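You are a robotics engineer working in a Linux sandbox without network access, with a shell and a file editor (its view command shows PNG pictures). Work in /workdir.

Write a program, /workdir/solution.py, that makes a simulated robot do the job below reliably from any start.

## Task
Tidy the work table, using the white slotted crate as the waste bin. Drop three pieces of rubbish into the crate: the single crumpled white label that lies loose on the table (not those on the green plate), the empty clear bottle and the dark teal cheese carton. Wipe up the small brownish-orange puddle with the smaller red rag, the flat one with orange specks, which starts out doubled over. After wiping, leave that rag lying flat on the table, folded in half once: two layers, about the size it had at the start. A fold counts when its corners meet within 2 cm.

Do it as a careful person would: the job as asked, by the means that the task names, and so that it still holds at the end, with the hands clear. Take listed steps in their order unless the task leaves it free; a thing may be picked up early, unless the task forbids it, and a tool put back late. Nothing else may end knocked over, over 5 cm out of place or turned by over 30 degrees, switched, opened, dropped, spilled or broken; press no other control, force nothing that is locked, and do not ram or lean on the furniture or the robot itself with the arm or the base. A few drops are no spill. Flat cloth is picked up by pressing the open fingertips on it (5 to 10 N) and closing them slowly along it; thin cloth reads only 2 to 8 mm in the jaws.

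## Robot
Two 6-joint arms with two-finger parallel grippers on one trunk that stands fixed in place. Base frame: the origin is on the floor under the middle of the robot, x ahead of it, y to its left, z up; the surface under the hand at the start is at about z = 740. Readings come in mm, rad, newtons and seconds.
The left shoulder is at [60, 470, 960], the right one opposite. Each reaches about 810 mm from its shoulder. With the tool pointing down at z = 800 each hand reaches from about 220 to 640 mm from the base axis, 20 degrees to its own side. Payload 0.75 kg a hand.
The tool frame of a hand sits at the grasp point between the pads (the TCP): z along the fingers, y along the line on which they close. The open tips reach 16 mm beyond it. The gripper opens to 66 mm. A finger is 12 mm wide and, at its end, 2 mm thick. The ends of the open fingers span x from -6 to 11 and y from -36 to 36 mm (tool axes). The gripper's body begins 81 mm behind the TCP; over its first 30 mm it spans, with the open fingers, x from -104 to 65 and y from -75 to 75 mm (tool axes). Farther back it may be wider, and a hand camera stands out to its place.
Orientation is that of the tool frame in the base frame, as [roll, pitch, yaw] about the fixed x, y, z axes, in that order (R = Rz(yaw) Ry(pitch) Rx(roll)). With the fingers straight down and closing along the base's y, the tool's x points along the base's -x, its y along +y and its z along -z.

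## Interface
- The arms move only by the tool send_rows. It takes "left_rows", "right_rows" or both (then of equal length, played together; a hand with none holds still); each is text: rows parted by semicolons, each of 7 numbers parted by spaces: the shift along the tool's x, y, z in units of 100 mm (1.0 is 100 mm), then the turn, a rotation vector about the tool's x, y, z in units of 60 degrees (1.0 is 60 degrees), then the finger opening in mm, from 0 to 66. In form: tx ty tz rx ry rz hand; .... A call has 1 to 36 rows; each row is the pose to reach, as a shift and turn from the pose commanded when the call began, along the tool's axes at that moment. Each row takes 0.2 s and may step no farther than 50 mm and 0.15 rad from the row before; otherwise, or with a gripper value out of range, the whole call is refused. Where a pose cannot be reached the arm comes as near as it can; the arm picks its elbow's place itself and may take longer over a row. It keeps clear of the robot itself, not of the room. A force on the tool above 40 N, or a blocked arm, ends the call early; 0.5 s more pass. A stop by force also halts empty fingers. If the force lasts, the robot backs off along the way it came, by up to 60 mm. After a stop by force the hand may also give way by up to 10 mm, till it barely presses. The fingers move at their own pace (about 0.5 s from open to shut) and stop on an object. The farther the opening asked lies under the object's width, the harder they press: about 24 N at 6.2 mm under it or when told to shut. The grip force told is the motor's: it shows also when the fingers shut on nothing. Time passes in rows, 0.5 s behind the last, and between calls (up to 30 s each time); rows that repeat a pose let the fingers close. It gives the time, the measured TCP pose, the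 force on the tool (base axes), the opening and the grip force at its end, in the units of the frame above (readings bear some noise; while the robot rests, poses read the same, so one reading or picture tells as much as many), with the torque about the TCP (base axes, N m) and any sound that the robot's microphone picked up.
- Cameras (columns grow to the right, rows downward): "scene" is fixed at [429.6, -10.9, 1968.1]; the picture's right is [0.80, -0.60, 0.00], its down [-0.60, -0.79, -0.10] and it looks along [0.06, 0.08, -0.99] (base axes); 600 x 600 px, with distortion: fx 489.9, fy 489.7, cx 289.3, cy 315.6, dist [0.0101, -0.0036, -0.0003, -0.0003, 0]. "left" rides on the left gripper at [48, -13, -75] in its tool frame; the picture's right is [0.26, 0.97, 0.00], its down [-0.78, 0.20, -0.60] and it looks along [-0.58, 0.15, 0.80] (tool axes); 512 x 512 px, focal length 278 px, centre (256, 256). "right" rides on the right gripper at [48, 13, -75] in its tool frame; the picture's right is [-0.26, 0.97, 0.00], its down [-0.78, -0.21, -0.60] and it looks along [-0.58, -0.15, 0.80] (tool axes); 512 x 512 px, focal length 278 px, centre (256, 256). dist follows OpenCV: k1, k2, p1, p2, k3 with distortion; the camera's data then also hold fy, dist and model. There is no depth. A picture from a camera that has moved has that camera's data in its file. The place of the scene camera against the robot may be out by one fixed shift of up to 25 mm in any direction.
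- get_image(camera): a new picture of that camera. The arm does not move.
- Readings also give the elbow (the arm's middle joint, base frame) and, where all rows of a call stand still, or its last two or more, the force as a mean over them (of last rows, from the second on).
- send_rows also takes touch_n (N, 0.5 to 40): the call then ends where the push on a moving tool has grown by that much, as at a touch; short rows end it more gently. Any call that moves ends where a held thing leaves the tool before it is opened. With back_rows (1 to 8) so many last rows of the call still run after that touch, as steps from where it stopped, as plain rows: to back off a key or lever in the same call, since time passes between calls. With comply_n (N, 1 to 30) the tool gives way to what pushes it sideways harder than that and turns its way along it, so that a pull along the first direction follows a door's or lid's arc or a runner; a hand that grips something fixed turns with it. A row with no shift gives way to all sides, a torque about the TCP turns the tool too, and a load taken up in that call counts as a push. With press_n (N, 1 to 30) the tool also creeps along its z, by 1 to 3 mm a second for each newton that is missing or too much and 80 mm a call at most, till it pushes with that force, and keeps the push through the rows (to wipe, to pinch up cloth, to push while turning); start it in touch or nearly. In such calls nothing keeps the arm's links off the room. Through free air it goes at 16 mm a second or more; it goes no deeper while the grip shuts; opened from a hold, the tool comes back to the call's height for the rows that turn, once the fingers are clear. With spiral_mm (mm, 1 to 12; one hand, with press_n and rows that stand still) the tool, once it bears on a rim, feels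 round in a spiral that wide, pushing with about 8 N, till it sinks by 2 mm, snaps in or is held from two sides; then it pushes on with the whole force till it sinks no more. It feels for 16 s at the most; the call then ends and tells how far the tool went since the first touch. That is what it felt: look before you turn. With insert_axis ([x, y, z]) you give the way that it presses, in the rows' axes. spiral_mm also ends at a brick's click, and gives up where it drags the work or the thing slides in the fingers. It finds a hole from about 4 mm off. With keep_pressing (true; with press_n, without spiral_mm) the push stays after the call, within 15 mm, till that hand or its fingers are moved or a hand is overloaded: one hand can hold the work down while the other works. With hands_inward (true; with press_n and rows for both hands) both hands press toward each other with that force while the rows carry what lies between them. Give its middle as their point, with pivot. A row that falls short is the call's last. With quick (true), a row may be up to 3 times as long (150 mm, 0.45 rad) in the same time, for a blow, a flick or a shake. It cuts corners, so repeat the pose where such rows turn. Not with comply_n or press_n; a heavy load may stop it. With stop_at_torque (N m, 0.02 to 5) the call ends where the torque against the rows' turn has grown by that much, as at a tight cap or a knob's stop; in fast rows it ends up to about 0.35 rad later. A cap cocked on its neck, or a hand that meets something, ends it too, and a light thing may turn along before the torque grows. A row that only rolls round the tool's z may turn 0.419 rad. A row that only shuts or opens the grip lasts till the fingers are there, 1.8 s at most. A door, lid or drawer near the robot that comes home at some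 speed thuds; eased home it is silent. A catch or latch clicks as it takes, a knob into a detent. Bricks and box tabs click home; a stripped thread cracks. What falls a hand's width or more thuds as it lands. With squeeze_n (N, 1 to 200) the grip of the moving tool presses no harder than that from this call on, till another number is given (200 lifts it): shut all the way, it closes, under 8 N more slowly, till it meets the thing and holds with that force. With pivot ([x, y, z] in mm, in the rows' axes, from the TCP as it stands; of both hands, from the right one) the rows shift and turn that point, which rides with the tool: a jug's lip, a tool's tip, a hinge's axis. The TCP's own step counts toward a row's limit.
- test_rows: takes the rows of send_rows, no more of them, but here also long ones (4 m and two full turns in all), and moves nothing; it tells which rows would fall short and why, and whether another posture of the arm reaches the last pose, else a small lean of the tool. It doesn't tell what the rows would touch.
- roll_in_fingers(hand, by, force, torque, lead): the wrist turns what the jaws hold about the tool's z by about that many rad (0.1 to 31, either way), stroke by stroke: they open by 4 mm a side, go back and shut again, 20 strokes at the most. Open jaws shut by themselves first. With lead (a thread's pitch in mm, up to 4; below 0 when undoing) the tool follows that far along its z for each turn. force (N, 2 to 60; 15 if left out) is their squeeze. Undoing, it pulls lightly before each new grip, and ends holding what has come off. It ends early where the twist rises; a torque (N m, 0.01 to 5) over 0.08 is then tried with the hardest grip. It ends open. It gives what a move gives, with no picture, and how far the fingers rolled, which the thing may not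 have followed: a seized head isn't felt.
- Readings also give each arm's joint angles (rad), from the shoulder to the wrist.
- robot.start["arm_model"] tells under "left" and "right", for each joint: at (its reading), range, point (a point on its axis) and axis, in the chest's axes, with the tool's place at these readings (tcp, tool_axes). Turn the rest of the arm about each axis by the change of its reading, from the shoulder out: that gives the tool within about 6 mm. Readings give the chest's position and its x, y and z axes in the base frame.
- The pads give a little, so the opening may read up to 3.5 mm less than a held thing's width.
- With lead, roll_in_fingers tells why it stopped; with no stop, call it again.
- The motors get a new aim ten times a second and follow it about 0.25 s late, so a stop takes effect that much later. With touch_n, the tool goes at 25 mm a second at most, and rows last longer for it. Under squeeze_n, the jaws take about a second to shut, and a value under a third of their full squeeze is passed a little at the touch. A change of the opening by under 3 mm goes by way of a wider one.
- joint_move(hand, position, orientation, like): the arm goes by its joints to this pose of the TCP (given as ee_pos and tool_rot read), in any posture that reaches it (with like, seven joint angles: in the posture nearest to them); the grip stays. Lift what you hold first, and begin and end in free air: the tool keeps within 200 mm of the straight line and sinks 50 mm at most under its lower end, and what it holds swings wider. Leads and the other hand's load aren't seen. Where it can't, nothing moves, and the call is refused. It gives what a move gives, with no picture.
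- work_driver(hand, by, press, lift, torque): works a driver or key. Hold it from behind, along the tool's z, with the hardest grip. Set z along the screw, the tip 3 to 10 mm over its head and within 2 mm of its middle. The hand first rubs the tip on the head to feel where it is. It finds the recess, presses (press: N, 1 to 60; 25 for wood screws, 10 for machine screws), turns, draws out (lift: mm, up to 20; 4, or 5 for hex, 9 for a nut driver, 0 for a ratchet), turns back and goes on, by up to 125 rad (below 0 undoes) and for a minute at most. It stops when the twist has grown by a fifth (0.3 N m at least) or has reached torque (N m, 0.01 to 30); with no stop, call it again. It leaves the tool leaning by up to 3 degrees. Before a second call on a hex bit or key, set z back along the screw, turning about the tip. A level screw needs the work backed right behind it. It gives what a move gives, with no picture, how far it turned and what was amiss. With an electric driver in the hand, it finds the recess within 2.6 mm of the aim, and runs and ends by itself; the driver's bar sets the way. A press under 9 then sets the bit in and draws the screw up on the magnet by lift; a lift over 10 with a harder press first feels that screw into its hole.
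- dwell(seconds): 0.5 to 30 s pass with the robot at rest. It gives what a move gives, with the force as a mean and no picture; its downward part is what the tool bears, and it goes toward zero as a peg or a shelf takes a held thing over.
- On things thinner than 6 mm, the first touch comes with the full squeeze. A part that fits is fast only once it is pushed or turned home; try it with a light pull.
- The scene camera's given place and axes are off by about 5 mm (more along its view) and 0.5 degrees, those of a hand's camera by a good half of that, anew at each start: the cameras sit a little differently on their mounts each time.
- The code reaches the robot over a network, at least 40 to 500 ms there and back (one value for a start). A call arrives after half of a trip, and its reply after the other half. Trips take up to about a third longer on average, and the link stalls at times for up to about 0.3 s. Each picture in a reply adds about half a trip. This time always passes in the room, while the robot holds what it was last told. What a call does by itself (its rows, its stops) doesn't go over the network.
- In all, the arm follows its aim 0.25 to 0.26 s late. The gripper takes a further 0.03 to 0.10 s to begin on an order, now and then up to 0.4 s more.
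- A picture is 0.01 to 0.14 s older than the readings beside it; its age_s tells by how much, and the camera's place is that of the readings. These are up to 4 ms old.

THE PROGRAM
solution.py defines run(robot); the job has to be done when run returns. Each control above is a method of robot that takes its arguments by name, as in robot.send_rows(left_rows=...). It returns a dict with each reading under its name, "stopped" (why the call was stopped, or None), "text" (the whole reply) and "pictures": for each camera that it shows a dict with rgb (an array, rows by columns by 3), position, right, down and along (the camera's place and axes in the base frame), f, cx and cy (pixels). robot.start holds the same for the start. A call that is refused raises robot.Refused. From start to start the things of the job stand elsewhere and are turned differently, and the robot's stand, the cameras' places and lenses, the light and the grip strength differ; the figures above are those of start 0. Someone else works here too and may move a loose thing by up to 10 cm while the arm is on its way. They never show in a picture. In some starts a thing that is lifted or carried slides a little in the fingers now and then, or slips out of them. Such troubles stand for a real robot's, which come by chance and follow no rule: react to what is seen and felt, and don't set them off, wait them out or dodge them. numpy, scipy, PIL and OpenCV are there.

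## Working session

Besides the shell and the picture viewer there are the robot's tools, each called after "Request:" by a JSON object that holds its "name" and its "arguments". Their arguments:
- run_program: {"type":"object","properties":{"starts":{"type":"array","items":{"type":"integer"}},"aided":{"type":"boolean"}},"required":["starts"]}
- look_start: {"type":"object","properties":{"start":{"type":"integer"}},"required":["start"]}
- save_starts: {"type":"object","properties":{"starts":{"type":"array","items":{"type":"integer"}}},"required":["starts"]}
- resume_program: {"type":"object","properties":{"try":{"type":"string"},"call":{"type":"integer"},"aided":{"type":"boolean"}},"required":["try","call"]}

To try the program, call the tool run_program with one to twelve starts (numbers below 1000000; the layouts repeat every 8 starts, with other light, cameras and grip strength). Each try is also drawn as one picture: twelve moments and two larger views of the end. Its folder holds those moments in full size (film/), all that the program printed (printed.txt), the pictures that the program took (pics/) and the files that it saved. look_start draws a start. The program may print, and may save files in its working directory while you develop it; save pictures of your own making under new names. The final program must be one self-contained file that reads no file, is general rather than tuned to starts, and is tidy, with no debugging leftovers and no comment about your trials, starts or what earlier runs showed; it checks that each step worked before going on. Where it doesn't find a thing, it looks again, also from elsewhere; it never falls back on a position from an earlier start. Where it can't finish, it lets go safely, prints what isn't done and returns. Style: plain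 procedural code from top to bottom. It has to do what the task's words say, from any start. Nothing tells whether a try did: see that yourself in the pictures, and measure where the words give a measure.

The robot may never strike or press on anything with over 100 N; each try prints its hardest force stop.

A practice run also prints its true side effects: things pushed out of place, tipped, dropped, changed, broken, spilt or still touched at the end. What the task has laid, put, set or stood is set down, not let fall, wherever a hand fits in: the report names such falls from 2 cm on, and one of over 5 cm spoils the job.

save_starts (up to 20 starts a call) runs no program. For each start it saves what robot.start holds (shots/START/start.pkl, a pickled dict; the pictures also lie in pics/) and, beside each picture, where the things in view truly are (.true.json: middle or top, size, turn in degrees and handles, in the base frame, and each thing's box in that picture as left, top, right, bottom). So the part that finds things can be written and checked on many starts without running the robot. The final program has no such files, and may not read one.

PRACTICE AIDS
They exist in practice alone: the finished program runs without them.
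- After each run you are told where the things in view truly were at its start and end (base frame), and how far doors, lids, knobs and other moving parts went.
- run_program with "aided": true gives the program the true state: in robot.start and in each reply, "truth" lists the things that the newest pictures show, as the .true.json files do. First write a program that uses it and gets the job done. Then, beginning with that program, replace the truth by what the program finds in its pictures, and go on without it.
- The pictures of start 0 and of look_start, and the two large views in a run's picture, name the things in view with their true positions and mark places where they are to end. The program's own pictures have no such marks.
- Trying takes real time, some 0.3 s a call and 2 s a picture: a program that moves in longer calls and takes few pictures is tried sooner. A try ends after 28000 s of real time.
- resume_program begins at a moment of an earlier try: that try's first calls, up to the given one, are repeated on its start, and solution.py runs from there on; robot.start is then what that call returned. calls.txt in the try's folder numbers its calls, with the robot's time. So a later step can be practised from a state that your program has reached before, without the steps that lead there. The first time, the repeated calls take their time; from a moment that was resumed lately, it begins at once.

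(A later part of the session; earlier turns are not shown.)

```bash
cd /workdir && ls && wc -l p_*.py
```

```text
ba.pkl
ba.py
ba2.pkl
ba2.py
cache.pkl
cal.py
cal_cache.pkl
dbg.py
ed.py
fp.py
ft.py
ft2.py
info.py
kin.py
last.sh
lg.py
ll.py
lt.py
lt2.py
mk.sh
mkcache.py
mkres.py
mont.py
off.py
old2_p_rag.py
old_p_job.py
old_p_rag.py
p_job.py
p_motion.py
p_rag.py
p_things.py
p_vision.py
pics
pnp.py
pv.py
pv2.py
pv3.py
rag_cache.pkl
rag_cache3.pkl
runs
rv.py
shots
sm.sh
solution.py
start0
t1.py
t10.py
t11.py
t2.py
t3.py
t4.py
t5.py
t6.py
t7.py
t8.py
t9.py
tc.py
tc2.py
tc3.py
tm.py
tm2.py
tm3.py
ts.py
ts2.py
tv.py
tv2.py
v
vis.py
x.py
x_lab.py
x_lab2.py
x_rag.py
x_recover.py
x_stall.py
xlib.py
  438 p_job.py
  237 p_motion.py
  257 p_rag.py
  157 p_things.py
  272 p_vision.py
 1361 total
```

```bash
cd /workdir && cat p_motion.py
```

```text
"""Tidy the work table: bin the rubbish, wipe up the puddle, leave the rag folded.

Lengths are in mm and angles in degrees, in the robot's base frame. A pose is a 4 x 4 matrix.
"""
import functools
import itertools

import cv2
import numpy as np
from scipy.ndimage import binary_fill_holes
from scipy.optimize import least_squares
from scipy.spatial.transform import Rotation

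TABLE = 740.0
TIP = 16.0                      # the fingertips lie this far beyond the TCP
OPEN = 66.0
UPPER_ARM, FOREARM, HAND = 305.8, 300.0, 200.0
JOINT_LOW = np.radians([-170, -85, 20, -100, 14, -170])
JOINT_HIGH = np.radians([170, 80.5, 162, 100, 124, 170])
CRATE, CRATE_INSIDE = (461.0, 323.0), (415.0, 280.0)        # sides of its rim and of its floor
CRATE_FLOOR, CRATE_TOP = TABLE + 6, TABLE + 145
BOTTLE_TOP, BOTTLE_AXIS = TABLE + 157, TABLE + 24           # standing and lying
PAPER_LEAN = 24                 # upright fingertips wedge paper against the table, and it snaps away
HANDLES = (0.43, 0.55, 0.31, 0.7, 0.84)     # how far along the fold the upper layer may be pinched
CARTON_FACES = ((122, 58, 35), (122, 35, 58), (58, 35, 122))    # sides of the top face, and its height
SAFE = 955.0                    # a hand at this height passes over all on the table
STAND_EDGE = 188.0              # the robot's own stand overhangs the table this far
WORK_MIDDLE, WORK_HALF = np.array([430.0, 90.0]), (270, 440)
CRATE_AREA_MIDDLE, CRATE_AREA_HALF = np.array([650.0, 200.0]), (260, 420)
DOWN = np.array([0.0, 0.0, -1.0])

STATE = {}                      # the robot, its last reply, and what is known of each arm
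KNOWN = {}                      # where the things are


class Trouble(Exception):
    """A step cannot be done."""


# ---------------------------------------------------------------- geometry

def heading(angle):
    return np.array([np.cos(np.radians(angle)), np.sin(np.radians(angle))])


def bearing(vector):
    return np.degrees(np.arctan2(vector[1], vector[0]))


def wrap(angle, period=360):
    return (angle + period / 2) % period - period / 2


def length(vector):
    return float(np.linalg.norm(vector))


def turning(vector):
    return Rotation.from_rotvec(vector, degrees=True).as_matrix()


def make_pose(point, axes):
    pose = np.eye(4)
    pose[:3, :3], pose[:3, 3] = axes, point
    return pose


def pose_at(xy, z, yaw, lean=(0, 0)):
    """Fingers down, hand camera looking along `yaw`; the fingers then lean along the vector `lean`."""
    axes = turning([lean[1], -lean[0], 0]) @ turning([0, 0, yaw]) @ np.diag([-1.0, 1.0, -1.0])
    return make_pose([xy[0], xy[1], z], axes)


def shifted(pose, xy=(0, 0), z=0):
    return make_pose(pose[:3, 3] + [xy[0], xy[1], z], pose[:3, :3])


def joints(hand, pose):
    """Waist, upper arm, elbow and wrist angles for a pose, be they within their limits or not."""
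    axes = STATE[hand]['twist'].T @ pose[:3, :3]
    x, y, z = pose[:3, 3] - HAND * axes[:, 2] - STATE[hand]['shoulder']
    cosine = np.clip((x * x + y * y + z * z - UPPER_ARM ** 2 - FOREARM ** 2) / (2 * UPPER_ARM * FOREARM), -1, 1)
    bend = np.arccos(cosine)
    upper = np.arctan2(np.hypot(x, y), z) - np.arctan2(FOREARM * np.sin(bend), UPPER_ARM + FOREARM * cosine)
    waist = np.arctan2(y, x)
    wrist = Rotation.from_euler('ZY', [waist, upper + bend]).inv() * Rotation.from_matrix(axes)
    return np.r_[waist, upper, bend, wrist.as_euler('ZYZ')]


def allowed(angles):
    return np.all((angles > JOINT_LOW) & (angles < JOINT_HIGH))


def pose_of_joints(hand, angles):
    waist, upper, bend = angles[:3]
    forearm = Rotation.from_euler('ZY', [waist, upper + bend])
    tool = forearm * Rotation.from_euler('ZYZ', angles[3:])
    point = (Rotation.from_euler('ZY', [waist, upper]).apply([0, 0, UPPER_ARM])
             + forearm.apply([0, 0, FOREARM]) + tool.apply([0, 0, HAND]))
    return make_pose(STATE[hand]['shoulder'] + point, STATE[hand]['twist'] @ tool.as_matrix())


def outward(hand, xy):
    return bearing(np.asarray(xy) - STATE[hand]['shoulder'][:2])


def can_reach(hand, pose, spare):
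    """Whether the arm can take the pose, and one a little farther out and lower too."""
    farther = shifted(pose, spare * heading(outward(hand, pose[:2, 3])), -spare)
    return allowed(joints(hand, pose)) and allowed(joints(hand, farther))


# ---------------------------------------------------------------- motion

def begin(robot):
    STATE.update(robot=robot, reply=robot.start, white={})
    KNOWN.clear()
    KNOWN.update({'binned': [], 'seen in crate': set(), 'not done': {}})
    for hand in ('left', 'right'):
        shoulder = np.add(robot.start['chest position'], robot.start['arm_model'][hand]['point'][1])
        STATE[hand] = {'shoulder': shoulder, 'twist': np.eye(3), 'mount': np.zeros(3), 'lag': np.zeros(3),
                       'grip': width(hand), 'brightest': 0}
        STATE[hand]['aim'] = measured(hand)
        STATE[hand]['in_camera'] = np.linalg.inv(camera_pose(robot.start['pictures'][hand])) @ measured(hand)


def camera_pose(picture):
    return make_pose(picture['position'], np.transpose([picture['right'], picture['down'], picture['along']]))


def measured(hand):
    axes = Rotation.from_euler('xyz', STATE['reply'][hand + '_tool_rot']).as_matrix()
    return make_pose(STATE['reply'][hand + '_ee_pos'], STATE[hand]['twist'] @ axes)


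def place(hand):
    return np.array(STATE['reply'][hand + '_ee_pos'])


def width(hand):
    return STATE['reply'][hand + '_grip_width']


def aim(hand):
    return STATE[hand]['aim']


def play(hand, poses, grip=None, hold=0, **options):
    """Send the hand through the poses while the fingers go to `grip`. True if nothing stopped it."""
    arm = STATE[hand]
    grips = np.linspace(arm['grip'], arm['grip'] if grip is None else grip, len(poses) + 1)[1:]
    steps = list(zip(poses, grips)) + [(poses[-1], grips[-1])] * hold
    sunk = 0.0
    for first in range(0, len(steps), 24):
        batch = [(shifted(pose, z=sunk), opening) for pose, opening in steps[first:first + 24]]
        axes = arm['twist'].T @ arm['aim'][:3, :3]
        rows = [np.r_[axes.T @ (pose - arm['aim'])[:3, 3] / 100,
                      Rotation.from_matrix(arm['aim'][:3, :3].T @ pose[:3, :3]).as_rotvec(degrees=True) / 60,
                      np.clip(opening, 0, OPEN)] for pose, opening in batch]
        if 'press_n' in options:
            options['insert_axis'] = (axes.T @ DOWN).tolist()
        text = ';'.join(' '.join(f'{value:.5f}' for value in row) for row in rows)
        reply = STATE['reply'] = STATE['robot'].send_rows(**{hand + '_rows': text}, **options)
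        arm['aim'], arm['grip'] = batch[-1]
        if reply['stopped'] or 'out of reach' in reply['text']:
            arm['aim'] = measured(hand)
            return False
        if 'press_n' in options:
            creep = place(hand)[2] - 16 - arm['aim'][2, 3]      # pressing leaves the aim under the hand
            arm['aim'], sunk = shifted(arm['aim'], z=creep), sunk + creep
    return True


def slide(hand, goal, grip=None, step=30, rows=1, **options):
    """Move in a straight line, at most `step` mm a row."""
    start = aim(hand)
    shift = (goal - start)[:3, 3]
    turn = Rotation.from_matrix(goal[:3, :3] @ start[:3, :3].T).as_rotvec(degrees=True)
    count = int(np.ceil(max(rows, length(shift) / step, length(turn) / 7)))
    poses = [make_pose(start[:3, 3] + share * shift, turning(share * turn) @ start[:3, :3])
             for share in np.arange(1, count + 1) / count]
    return play(hand, poses, grip, **options)


def nudge(hand, xy=(0, 0), z=0, **options):
    return slide(hand, shifted(aim(hand), xy, z), **options)


def swing(hand, goal, grip=None, step=40):
    """Move through free air by the joints, no lower than the straight line."""
    first, last = joints(hand, aim(hand)), joints(hand, goal)
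    for count in range(1, 200):
        poses = [aim(hand)]
        for share in np.arange(1, count + 1) / count:
            pose = pose_of_joints(hand, first + share * (last - first))
            poses.append(shifted(pose, z=max(0, aim(hand)[2, 3] * (1 - share) + goal[2, 3] * share - pose[2, 3])))
        if all(length((b - a)[:3, 3]) < step and length((b - a)[:3, :3]) < 0.19 for a, b in zip(poses, poses[1:])):
            break
    return play(hand, poses[1:], grip)


def press(hand, force):
    """Creep straight down until the fingertips bear with this force."""
    for turn in range(5):
        height = place(hand)[2]
        nudge(hand, rows=8, press_n=force)
        if turn and abs(place(hand)[2] - height) < 0.7:
            break


def rise(hand, height, **options):
    """Let off the sideways lag of the joints, then go straight up."""
    here = place(hand)
    slide(hand, make_pose([here[0], here[1], aim(hand)[2, 3]], aim(hand)[:3, :3]))
    return slide(hand, make_pose(here + [0, 0, height + 8], aim(hand)[:3, :3]), **options)


def tips_on(xy, z, yaw, lean=(0, 0)):
    """The pose that puts the middle of the fingertips at this place."""
    pose = pose_at(xy, z, yaw, lean)
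    return make_pose(pose[:3, 3] - TIP * pose[:3, 2], pose[:3, :3])


def come_down(hand, pose, clearance, within=1.5):
    """Arrive this far above the pose. Coming in along the same slope each time, the joints trail alike."""
    arm, out = STATE[hand], outward(hand, pose[:2, 3])
    run_in = -14 * heading(out) + 10 * heading(out + 90)
    for _ in range(4):
        goal = shifted(pose, arm['lag'][:2], clearance + arm['lag'][2])
        slide(hand, shifted(goal, run_in, 42))
        if not slide(hand, goal, step=15):
            return False
        miss = pose[:3, 3] + [0, 0, clearance] - place(hand)
        arm['lag'] = np.clip(arm['lag'] + miss, -16, 16)
        if length(miss[:2]) < within and abs(miss[2]) < 7:
            break
    return True
```

```bash
cd /workdir && cat p_job.py
```

```text
# ---------------------------------------------------------------- searching

def travel(hand, goal, grip=None):
    """Go to a pose through free air."""
    if goal is None:
        raise Trouble('the place is out of reach')
    if not any(swing(hand, goal, grip) for _ in range(3)):
        raise Trouble(f'the {hand} arm is held up')


def rest_pose(hand):
    side = 1 if hand == 'left' else -1
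    return pose_at([310, 540 * side], 1020, 15 * side)


def park(hand):
    travel(hand, rest_pose(hand))


def watch(hand, xy, z, height, angle=None):
    """Look at a place from above, with a line of heading `angle` across the picture."""
    yaw = outward(hand, xy) if angle is None else across_picture(hand, xy, angle)
    pose = watch_pose(hand, xy, z, height, yaw)
    if pose is None:
        pose = watch_pose(hand, xy, z, height, outward(hand, xy))
    travel(hand, pose, OPEN)
    return look(hand)


def wide_views(hand):
    """The scene camera's view with the arm out of the way, then the hand's views from across the table."""
    park(hand)
    yield look('scene')
    side = 1 if hand == 'left' else -1
    for x, y in ((300, 240), (300, -20), (420, -20), (420, 240), (540, 240), (520, 20), (220, 150), (380, 480)):
        yield watch(hand, np.array([x, y * side]), TABLE, 385, 90)


def off_crate(things):
    crate = KNOWN.get('crate')
    return [thing for thing in things if not crate or beyond(thing['middle'], crate['middle'], crate['angle'], CRATE) > 0]


def seek(hand, finder, hint=None):
    """Find a thing on the table and look at it from straight above; None if it is nowhere."""
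    tried = []
    for view in itertools.chain([None] if hint else [], wide_views(hand)):
        for guess in [hint] if view is None else off_crate(finder(view, WORK_MIDDLE, WORK_HALF)):
            if any(length(guess['middle'] - spot) < 20 for spot in tried):
                continue
            for within in (12, 20, 30):
                height = max(TABLE + 295 - guess['z'], 215)
                angle = guess['angle'] if guess['long'] > 65 else None
                if watch_pose(hand, guess['middle'], guess['z'], height, outward(hand, guess['middle'])) is None:
                    break
                close = watch(hand, guess['middle'], guess['z'], height, angle)
                found = off_crate(finder(close, guess['middle'], 130 + guess['long'] / 2))
                if not found:
                    break
                if length(found[0]['middle'] - guess['middle']) < within:
                    return dict(found[0], view=close)
                guess = found[0]
            if view is not None:
                tried.append(guess['middle'])
    return None


def calibrate(hand, thing, finder, shade, border, slope=0):
    """Learn the camera's mount and the hand's tilt from two views of a flat thing."""
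    for offset, camera_z in ((55, TABLE + 295), (45, TABLE + 330)):
        spots = [thing['middle'] + side * heading(thing['angle']) for side in (-offset, offset)]
        views = [watch(hand, spot, thing['z'], camera_z - thing['z'], thing['angle']) for spot in spots]
        find_fingertips(views[-1])
        if level(hand, views, thing, finder, shade, border, slope):
            return


def watch_crate(middle):
    """Look at the crate's floor, most of all at the near half. None if it is out of reach."""
    out = outward('left', middle)
    spot = middle - 70 * heading(out)
    return None if watch_pose('left', spot, CRATE_FLOOR, 360, out) is None else watch('left', spot, CRATE_FLOOR, 360)


def locate_crate():
    """Find the crate's rim, then make sure of its middle from close by."""
    for view in wide_views('left'):
        crate = find_crate(view, CRATE_AREA_MIDDLE, CRATE_AREA_HALF)
        close = crate and watch_crate(crate['middle'])
        hub = find_hub(close, crate['middle']) if close else None
        if hub is not None:
            KNOWN['crate'] = dict(crate, middle=hub, view=close, in_scene=crate if view['camera'] == 'scene' else None)
            return
    raise Trouble('the crate was not found')


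def crate_has_gained():
    """Whether something new darkens the crate's floor since it was last looked at."""
    crate = KNOWN['crate']
    before, crate['view'] = crate['view'], watch_crate(crate['middle']) or crate['view']
    grid = plot(crate['middle'], np.divide(CRATE_INSIDE, 2) - 8, 1.0, crate['angle'])
    shades = np.log([from_above(view, grid, CRATE_FLOOR).mean(axis=-1) + 0.05 for view in (before, crate['view'])])
    shades[:, np.isnan(shades).any(axis=0)] = np.nan
    old, new = (np.nan_to_num(blur(shade, 2) - blur(shade, 25)) for shade in shades)
    return np.sum(new < cv2.erode(old, disc(4)) - 0.08) > 150


def crate_has_moved():
    """Whether the scene camera shows the crate elsewhere than before; if so, follow it."""
    crate = KNOWN['crate']
    old = crate['in_scene']
    new = old and find_crate(look('scene'), old['middle'], 130)
    if not new or new['score'] < 0.6 * old['score']:
        return False
    shift = new['middle'] - old['middle']
    if length(shift) < 14 and abs(wrap(new['angle'] - old['angle'], 180)) < 5:
        return False
    crate.update(middle=crate['middle'] + shift, angle=new['angle'], in_scene=new)
    KNOWN['binned'] = [(spot + shift, top) for spot, top in KNOWN['binned']]
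    return True


# ---------------------------------------------------------------- room for the hand

def fence(middle, angle, sides, heights, margin):
    """Points round a rectangle at these heights: rows of x, y, z and the distance to keep."""
    corners = [middle + (a * sides[0] * heading(angle) + b * sides[1] * heading(angle + 90)) / 2
               for a, b in ((1, 1), (-1, 1), (-1, -1), (1, -1), (1, 1))]
    ring = np.concatenate([np.linspace(a, b, int(length(b - a) / 10) + 2) for a, b in zip(corners, corners[1:])])
    return np.concatenate([np.c_[ring, np.tile([z, margin], (len(ring), 1))] for z in heights])


def column(xy, top, margin):
    return np.array([[*xy, z, margin] for z in np.arange(top, TABLE, -15)])


def crate_walls(margin):
    crate = KNOWN['crate']
    rings = [(CRATE, CRATE_TOP)] + [(np.add(CRATE_INSIDE, 16 - depth / 9), CRATE_TOP - depth) for depth in range(0, 130, 15)]
    return np.concatenate([fence(crate['middle'], crate['angle'], sides, [z], margin) for sides, z in rings])


def obstacles(but):
    """What the hand has to keep clear of while it takes one thing."""
    parts = [np.array([[STAND_EDGE, y, z, 15] for y in range(-600, 600, 20) for z in (770, 800, 833)])]
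    if 'crate' in KNOWN:
        parts.append(crate_walls(20))
    carton, bottle = (KNOWN.get(name) if name != but else None for name in ('carton', 'bottle'))
    if carton:
        parts.append(fence(carton['middle'], carton['angle'], carton['sides'], np.arange(carton['z'], TABLE, -20), 7))
    if bottle and bottle['lying']:
        parts.append(fence(*lying_body(bottle), [TABLE + 20, TABLE + 45], 7))
    elif bottle:
        parts.append(np.r_[column(bottle['middle'], BOTTLE_TOP - 17, 35), column(bottle['middle'], BOTTLE_TOP - 55, 43)])
    return parts


def lying_body(bottle):
    return bottle['middle'] + 70 * heading(bottle['angle']), bottle['angle'], (158, 50)


def clearance(pose, opening, points, load=None):
    """The room that the gripper, and what it holds, has beyond the distance to keep from the points."""
    half = opening / 2
    boxes = [((-8, -half - 5, -10), (11, half + 5, TIP)), ((-22, -half - 24, -45), (18, half + 24, -10)),
             ((-40, -half - 42, -75), (27, half + 42, -45)), ((-104, -75, -111), (65, 75, -75)),
             ((-22, -24, -230), (20, 24, -111))]
    if load is not None:
        boxes.append((load.min(axis=0), load.max(axis=0)))
    low, high = np.array(boxes).transpose(1, 0, 2)[:, :, None]
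    local = (points[:, :3] - pose[:3, 3]) @ pose[:3, :3]
    return (np.maximum(low - local, local - high).max(axis=2) - points[:, 3]).min()


def best_grip(hand, name, point, depth, choices, best_lean=0):
    """Of the choices (yaw, opening, cost), the grip nearest to the best lean that is in reach and has room."""
    others = [points[np.linalg.norm(points[:, :2] - point[:2], axis=1) < 260] for points in obstacles(name)]
    options = [(cost + abs(lean - best_lean) + 4 * abs(roll), yaw, opening, lean, roll)
               for yaw, opening, cost in choices for lean in range(-40, 41, 4) for roll in (0, -6, 6, -12, 12)]
    best = (np.inf, None, None)
    for cost, yaw, opening, lean, roll in sorted(options):
        if cost >= best[0]:
            break
        pose = pose_at(point, point[2], yaw, lean * heading(yaw) + roll * heading(yaw + 90))
        pose[:3, 3] -= depth * pose[:3, 2]
        short = [0] + [max(0, -clearance(pose, opening, points)) for points in others if len(points)]
        cost += 4 * sum(short)
        if max(short) < 12 and cost < best[0] and all(can_reach(hand, shifted(pose, z=up), 10) for up in (0, 100)):
            best = (cost, pose, opening)
    if best[1] is None:
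        raise Trouble(f'there is no room to take the {name}')
    return best[1:]


def raised(hand, pose, angle):
    """The pose with the whole arm swung up about the shoulder."""
    shoulder = STATE[hand]['shoulder']
    turn = turning(np.r_[angle * heading(outward(hand, pose[:2, 3]) - 90), 0])
    return make_pose(shoulder + turn @ (pose[:3, 3] - shoulder), turn @ pose[:3, :3])


def lowest(pose, load):
    return pose[2, 3] + (load @ pose[2, :3]).min()


def below(pose, load):
    return (pose[:3, 3] + pose[:3, :3] @ load.mean(axis=0))[:2]


def pose_in_crate(hand, load, drops, least_lean):
    """A pose that holds the load low over the crate's floor, clear of the walls and of what lies there.

    Each of the drops is a height over the floor, the least room for it, and its cost.
    """
    crate = KNOWN['crate']
    points = np.concatenate([crate_walls(0)] + [column(spot, top - 30, 30) for spot, top in KNOWN['binned']])
    best = (-np.inf, None)
    for spot in plot(crate['middle'], np.divide(CRATE, 2) - 75, 16, crate['angle']).reshape(-1, 2):
        yaw = outward(hand, spot)
        leaning = [(lean, pose_at(spot, 0, yaw, lean * heading(yaw))) for lean in range(least_lean, 55, 3)]
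        for (height, needed, cost), (spare, stretch) in itertools.product(drops, ((16, 0), (3, 10))):
            poses = ((lean, shifted(pose, z=CRATE_FLOOR + height - lowest(pose, load))) for lean, pose in leaning)
            lean, pose = next((option for option in poses if can_reach(hand, option[1], spare)), (0, None))
            if pose is None:
                continue
            near = points[np.linalg.norm(points[:, :2] - (pose[:2, 3] - 90 * pose[:2, 2]), axis=1) < 230]
            footprint = np.float32(pose[:3, 3] + load @ pose[:3, :3].T)[:, :2]
            room = -beyond(footprint, crate['middle'], crate['angle'], CRATE_INSIDE).max() - 12
            if len(near):
                room = min(room, *(clearance(raised(hand, pose, up), 50, near, load) for up in (0, 3, 6, 10)))
            hull = cv2.convexHull(footprint.copy())
            apart = sum(min(-cv2.pointPolygonTest(hull, other.tolist(), True), 55) for other, _ in KNOWN['binned'])
            score = min(room, 30) + 2 * min(room, 8) + 0.9 * apart - 0.35 * lean - cost - stretch
            if room > needed and score > best[0]:
                best = (score, pose)
    if best[1] is None:
        raise Trouble('the crate is out of reach')
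    return best[1]


# ---------------------------------------------------------------- taking and binning

def holds(hand):
    return 0.15 < width(hand) < OPEN - 3


def go_above(hand, pose, height, grip=None):
    """Go to a place over the pose, passing above all that stands on the table."""
    over = shifted(pose, z=max(height, SAFE - pose[2, 3]))
    travel(hand, over if can_reach(hand, over, 0) else raised(hand, shifted(pose, z=40), 13), grip)


def go_clear(hand, load=None):
    """Lift the hand, and its load, above all that stands on the table."""
    rise(hand, 25, step=12)
    pose = aim(hand)
    tips = np.array([[0, 0, TIP]]) if load is None else load
    while lowest(pose, tips) < SAFE - TIP:
        higher = shifted(pose, z=20)
        pose = higher if can_reach(hand, higher, 4) else raised(hand, pose, 2)
    return slide(hand, pose, step=25)


def shut(hand, **options):
    """Close the fingertips slowly along what they press on."""
    for _ in range(4):
        if nudge(hand, grip=0, rows=8, hold=3, **options):
            return
        STATE[hand]['grip'] = width(hand)


def box_points(pose, middle, angle, sides, top):
    """The corners of a thing that stands on the table, in the axes of the hand that grips it."""
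    corners = fence(middle, angle, sides, [TABLE, top], 0)[:, :3]
    return (corners - pose[:3, 3]) @ pose[:3, :3]


def take_label(hand, label):
    """Press the open fingertips down beyond the ends of the label, where its waves lift it, and pinch it up."""
    choices = []
    for turn in range(0, 360, 10):
        span = np.ptp(label['outline'] @ heading(label['angle'] + turn))
        askew = abs(abs(wrap(turn, 180)) - 20)
        choices.append((label['angle'] + turn - 90, np.clip(span + 12, 44, OPEN), 1.2 * askew))
    pose, opening = best_grip(hand, 'label', np.r_[label['middle'], TABLE], TIP, choices, PAPER_LEAN)
    go_above(hand, pose, 120, OPEN)
    come_down(hand, pose, 55, 5)
    shift = label_shift(label, look(hand))
    if shift is None:
        return None
    nudge(hand, grip=opening, z=30)
    if not come_down(hand, shifted(pose, shift), 24, 2.5):
        return None
    press(hand, 5)
    if place(hand)[2] > pose[2, 3] + 14:
        return None
    shut(hand)
    return np.array([[x, y, z] for x in (-12, 12) for y in (-10, 10) for z in (0, TIP)])


def take_bottle(hand, bottle):
    """Grip the bottle by its cap, or by its body where it lies with the cap close to the crate."""
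    out, crate = outward(hand, bottle['middle']), KNOWN['crate']
    if bottle['lying']:
        spots = [bottle['middle'] + along * heading(bottle['angle']) for along in (2, 60, 110)]
        spot = max(spots, key=lambda spot: min(beyond(spot, crate['middle'], crate['angle'], CRATE), 80))
        point, hover = np.r_[spot, BOTTLE_AXIS], 72
        choices = [(yaw, OPEN, abs(wrap(yaw - out)) / 20) for yaw in (bottle['angle'], bottle['angle'] + 180)]
    else:
        point, hover = np.r_[bottle['middle'], BOTTLE_TOP - 12], 62
        choices = [(out + turn, OPEN, abs(turn) / 10) for turn in range(-90, 91, 30)]
    pose, _ = best_grip(hand, 'bottle', point, 0, choices)
    go_above(hand, pose, 110, OPEN)
    come_down(hand, pose, hover, 5)
    caps = (lying_caps if bottle['lying'] else upright_caps)(look(hand), bottle['middle'], 90)
    shifts = [cap['middle'] - bottle['middle'] for cap in caps if length(cap['middle'] - bottle['middle']) < 25]
    if not shifts:
        return None
    shift = np.median(shifts, axis=0)
    pose = shifted(pose, shift)
    if not (come_down(hand, pose, hover - 30, 3) and lower(hand, pose)):
        return None
    nudge(hand, grip=0, rows=5, hold=3)
    gripped = shifted(measured(hand), -shift)
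    if bottle['lying']:     # it may swing down in the fingers
        return np.r_[box_points(gripped, *lying_body(bottle), TABLE + 48), [[0, 0, 150]]]
    return box_points(gripped, bottle['middle'], out, (50, 50), BOTTLE_TOP)


def take_carton(hand, carton):
    """Grip the carton across its width, which only just fits between the fingers."""
    out, depth = outward(hand, carton['middle']), min(carton['z'] - TABLE - 9, 36)
    choices = [(yaw, OPEN, abs(wrap(yaw - out)) / 20) for yaw in (carton['angle'], carton['angle'] + 180)]
    pose, _ = best_grip(hand, 'carton', np.r_[carton['middle'], carton['z'] - depth], TIP, choices)
    go_above(hand, pose, 140, OPEN)
    come_down(hand, pose, depth + 32, 4)
    shift = drift(carton['view'], look(hand), carton['middle'], carton['z'], print_shade)
    if shift is None:
        return None
    pose = shifted(pose, shift - 4.5 * heading(out))        # the soft arm slips outwards as it goes down
    for aside in (0, 3, -3):
        if come_down(hand, shifted(pose, aside * pose[:2, 1]), depth + 16, 1.5) and lower(hand, pose):
            nudge(hand, grip=0, rows=4, hold=3)
            return box_points(measured(hand), carton['middle'] + shift, carton['angle'], carton['sides'], carton['z'])
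        rise(hand, 20, step=10)
    return None


def lower(hand, pose):
    """Go straight down to the pose's height. False if the fingers land on something."""
    for _ in range(3):
        miss = pose[2, 3] - place(hand)[2]
        if miss > -4:
            return True
        if not nudge(hand, z=miss, step=8) or aim(hand)[2, 3] < place(hand)[2] - 26:
            break
    return place(hand)[2] < pose[2, 3] + 7


def put_in_crate(hand, name, load):
    """Carry the load over the crate, lower it and let go. False if it is lost on the way.

    Crushed paper springs away when it falls, and may be too thin to feel: it is always laid on the floor.
    """
    paper = name == 'label'
    drops = (((0, -28, 0), (40, -10, 120), (160, 5, 200)) if paper else
             ((25, 20, 0), (60, 18, 4), (100, 14, 11), (165, 8, 22)))
    for tries_left in (2, 1, 0):
        if not (paper or holds(hand)):
            return False
        pose = pose_in_crate(hand, load, drops, PAPER_LEAN if paper else 0)
        path = [shifted(pose, z=16 if paper else 0)]
        while lowest(path[0], load) < SAFE - TIP:
            path.insert(0, raised(hand, path[0], 1.5))
        travel(hand, path[0])
        if tries_left and (crate_has_moved() or not (paper or holds(hand))):
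            continue
        if play(hand, path) or not tries_left or place(hand)[2] < path[-1][2, 3] + 40:
            break
        slide(hand, path[0], step=20)
    arrived = holds(hand)
    if paper:
        press(hand, 3)
    STATE[hand]['grip'] = min(width(hand), 56)
    nudge(hand, grip=30 if paper else OPEN, rows=8, hold=1)
    nudge(hand, grip=48 if paper else OPEN, rows=3)
    KNOWN['binned'].append((below(pose, load), BOTTLE_TOP + 6 if name == 'bottle' else TABLE + 45))
    for _ in range(3):
        back = [pose for pose in path[::-1] if pose[2, 3] > aim(hand)[2, 3]] or path[:1]
        if slide(hand, back[0], step=10) and play(hand, back):
            break
    return arrived


def bin_rubbish(name, finder, take):
    """Take one piece of rubbish to the crate; if it is missed or lost, look for it again."""
    hand = 'left'
    if 'crate' not in KNOWN:
        locate_crate()
    for _ in range(6):
        thing = KNOWN[name] = seek(hand, finder, KNOWN.get(name))
        if thing is None and name in KNOWN['seen in crate']:
            return
        if thing is None:
            raise Trouble(f'the {name} is neither on the table nor to be seen in the crate')
        load = take(hand, thing)
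        if load is None:
            go_clear(hand)
            continue
        go_clear(hand, load)
        if not holds(hand) and (name != 'label' or finder(look(hand), thing['middle'], 110)):
            continue
        arrived = put_in_crate(hand, name, load)
        gained = crate_has_gained()
        if name == 'label' and not gained:      # it may cling to a finger
            nudge(hand, grip=0, rows=4)
            put_in_crate(hand, name, load)
            gained = crate_has_gained()
        if gained:
            KNOWN['seen in crate'].add(name)
            if arrived or name == 'label':
                KNOWN[name] = None
                return
    raise Trouble(f'the {name} could not be carried to the crate')


def survey():
    """Set up the left hand's camera, and find the crate and the things round the label."""
    park('right')
    carton = seek('left', find_carton)
    if carton:
        calibrate('left', carton, find_carton, print_shade, -6)
    locate_crate()
    find_fingertips(KNOWN['crate']['view'])
    KNOWN['carton'] = seek('left', find_carton, carton)
    KNOWN['bottle'] = seek('left', find_bottle)
```

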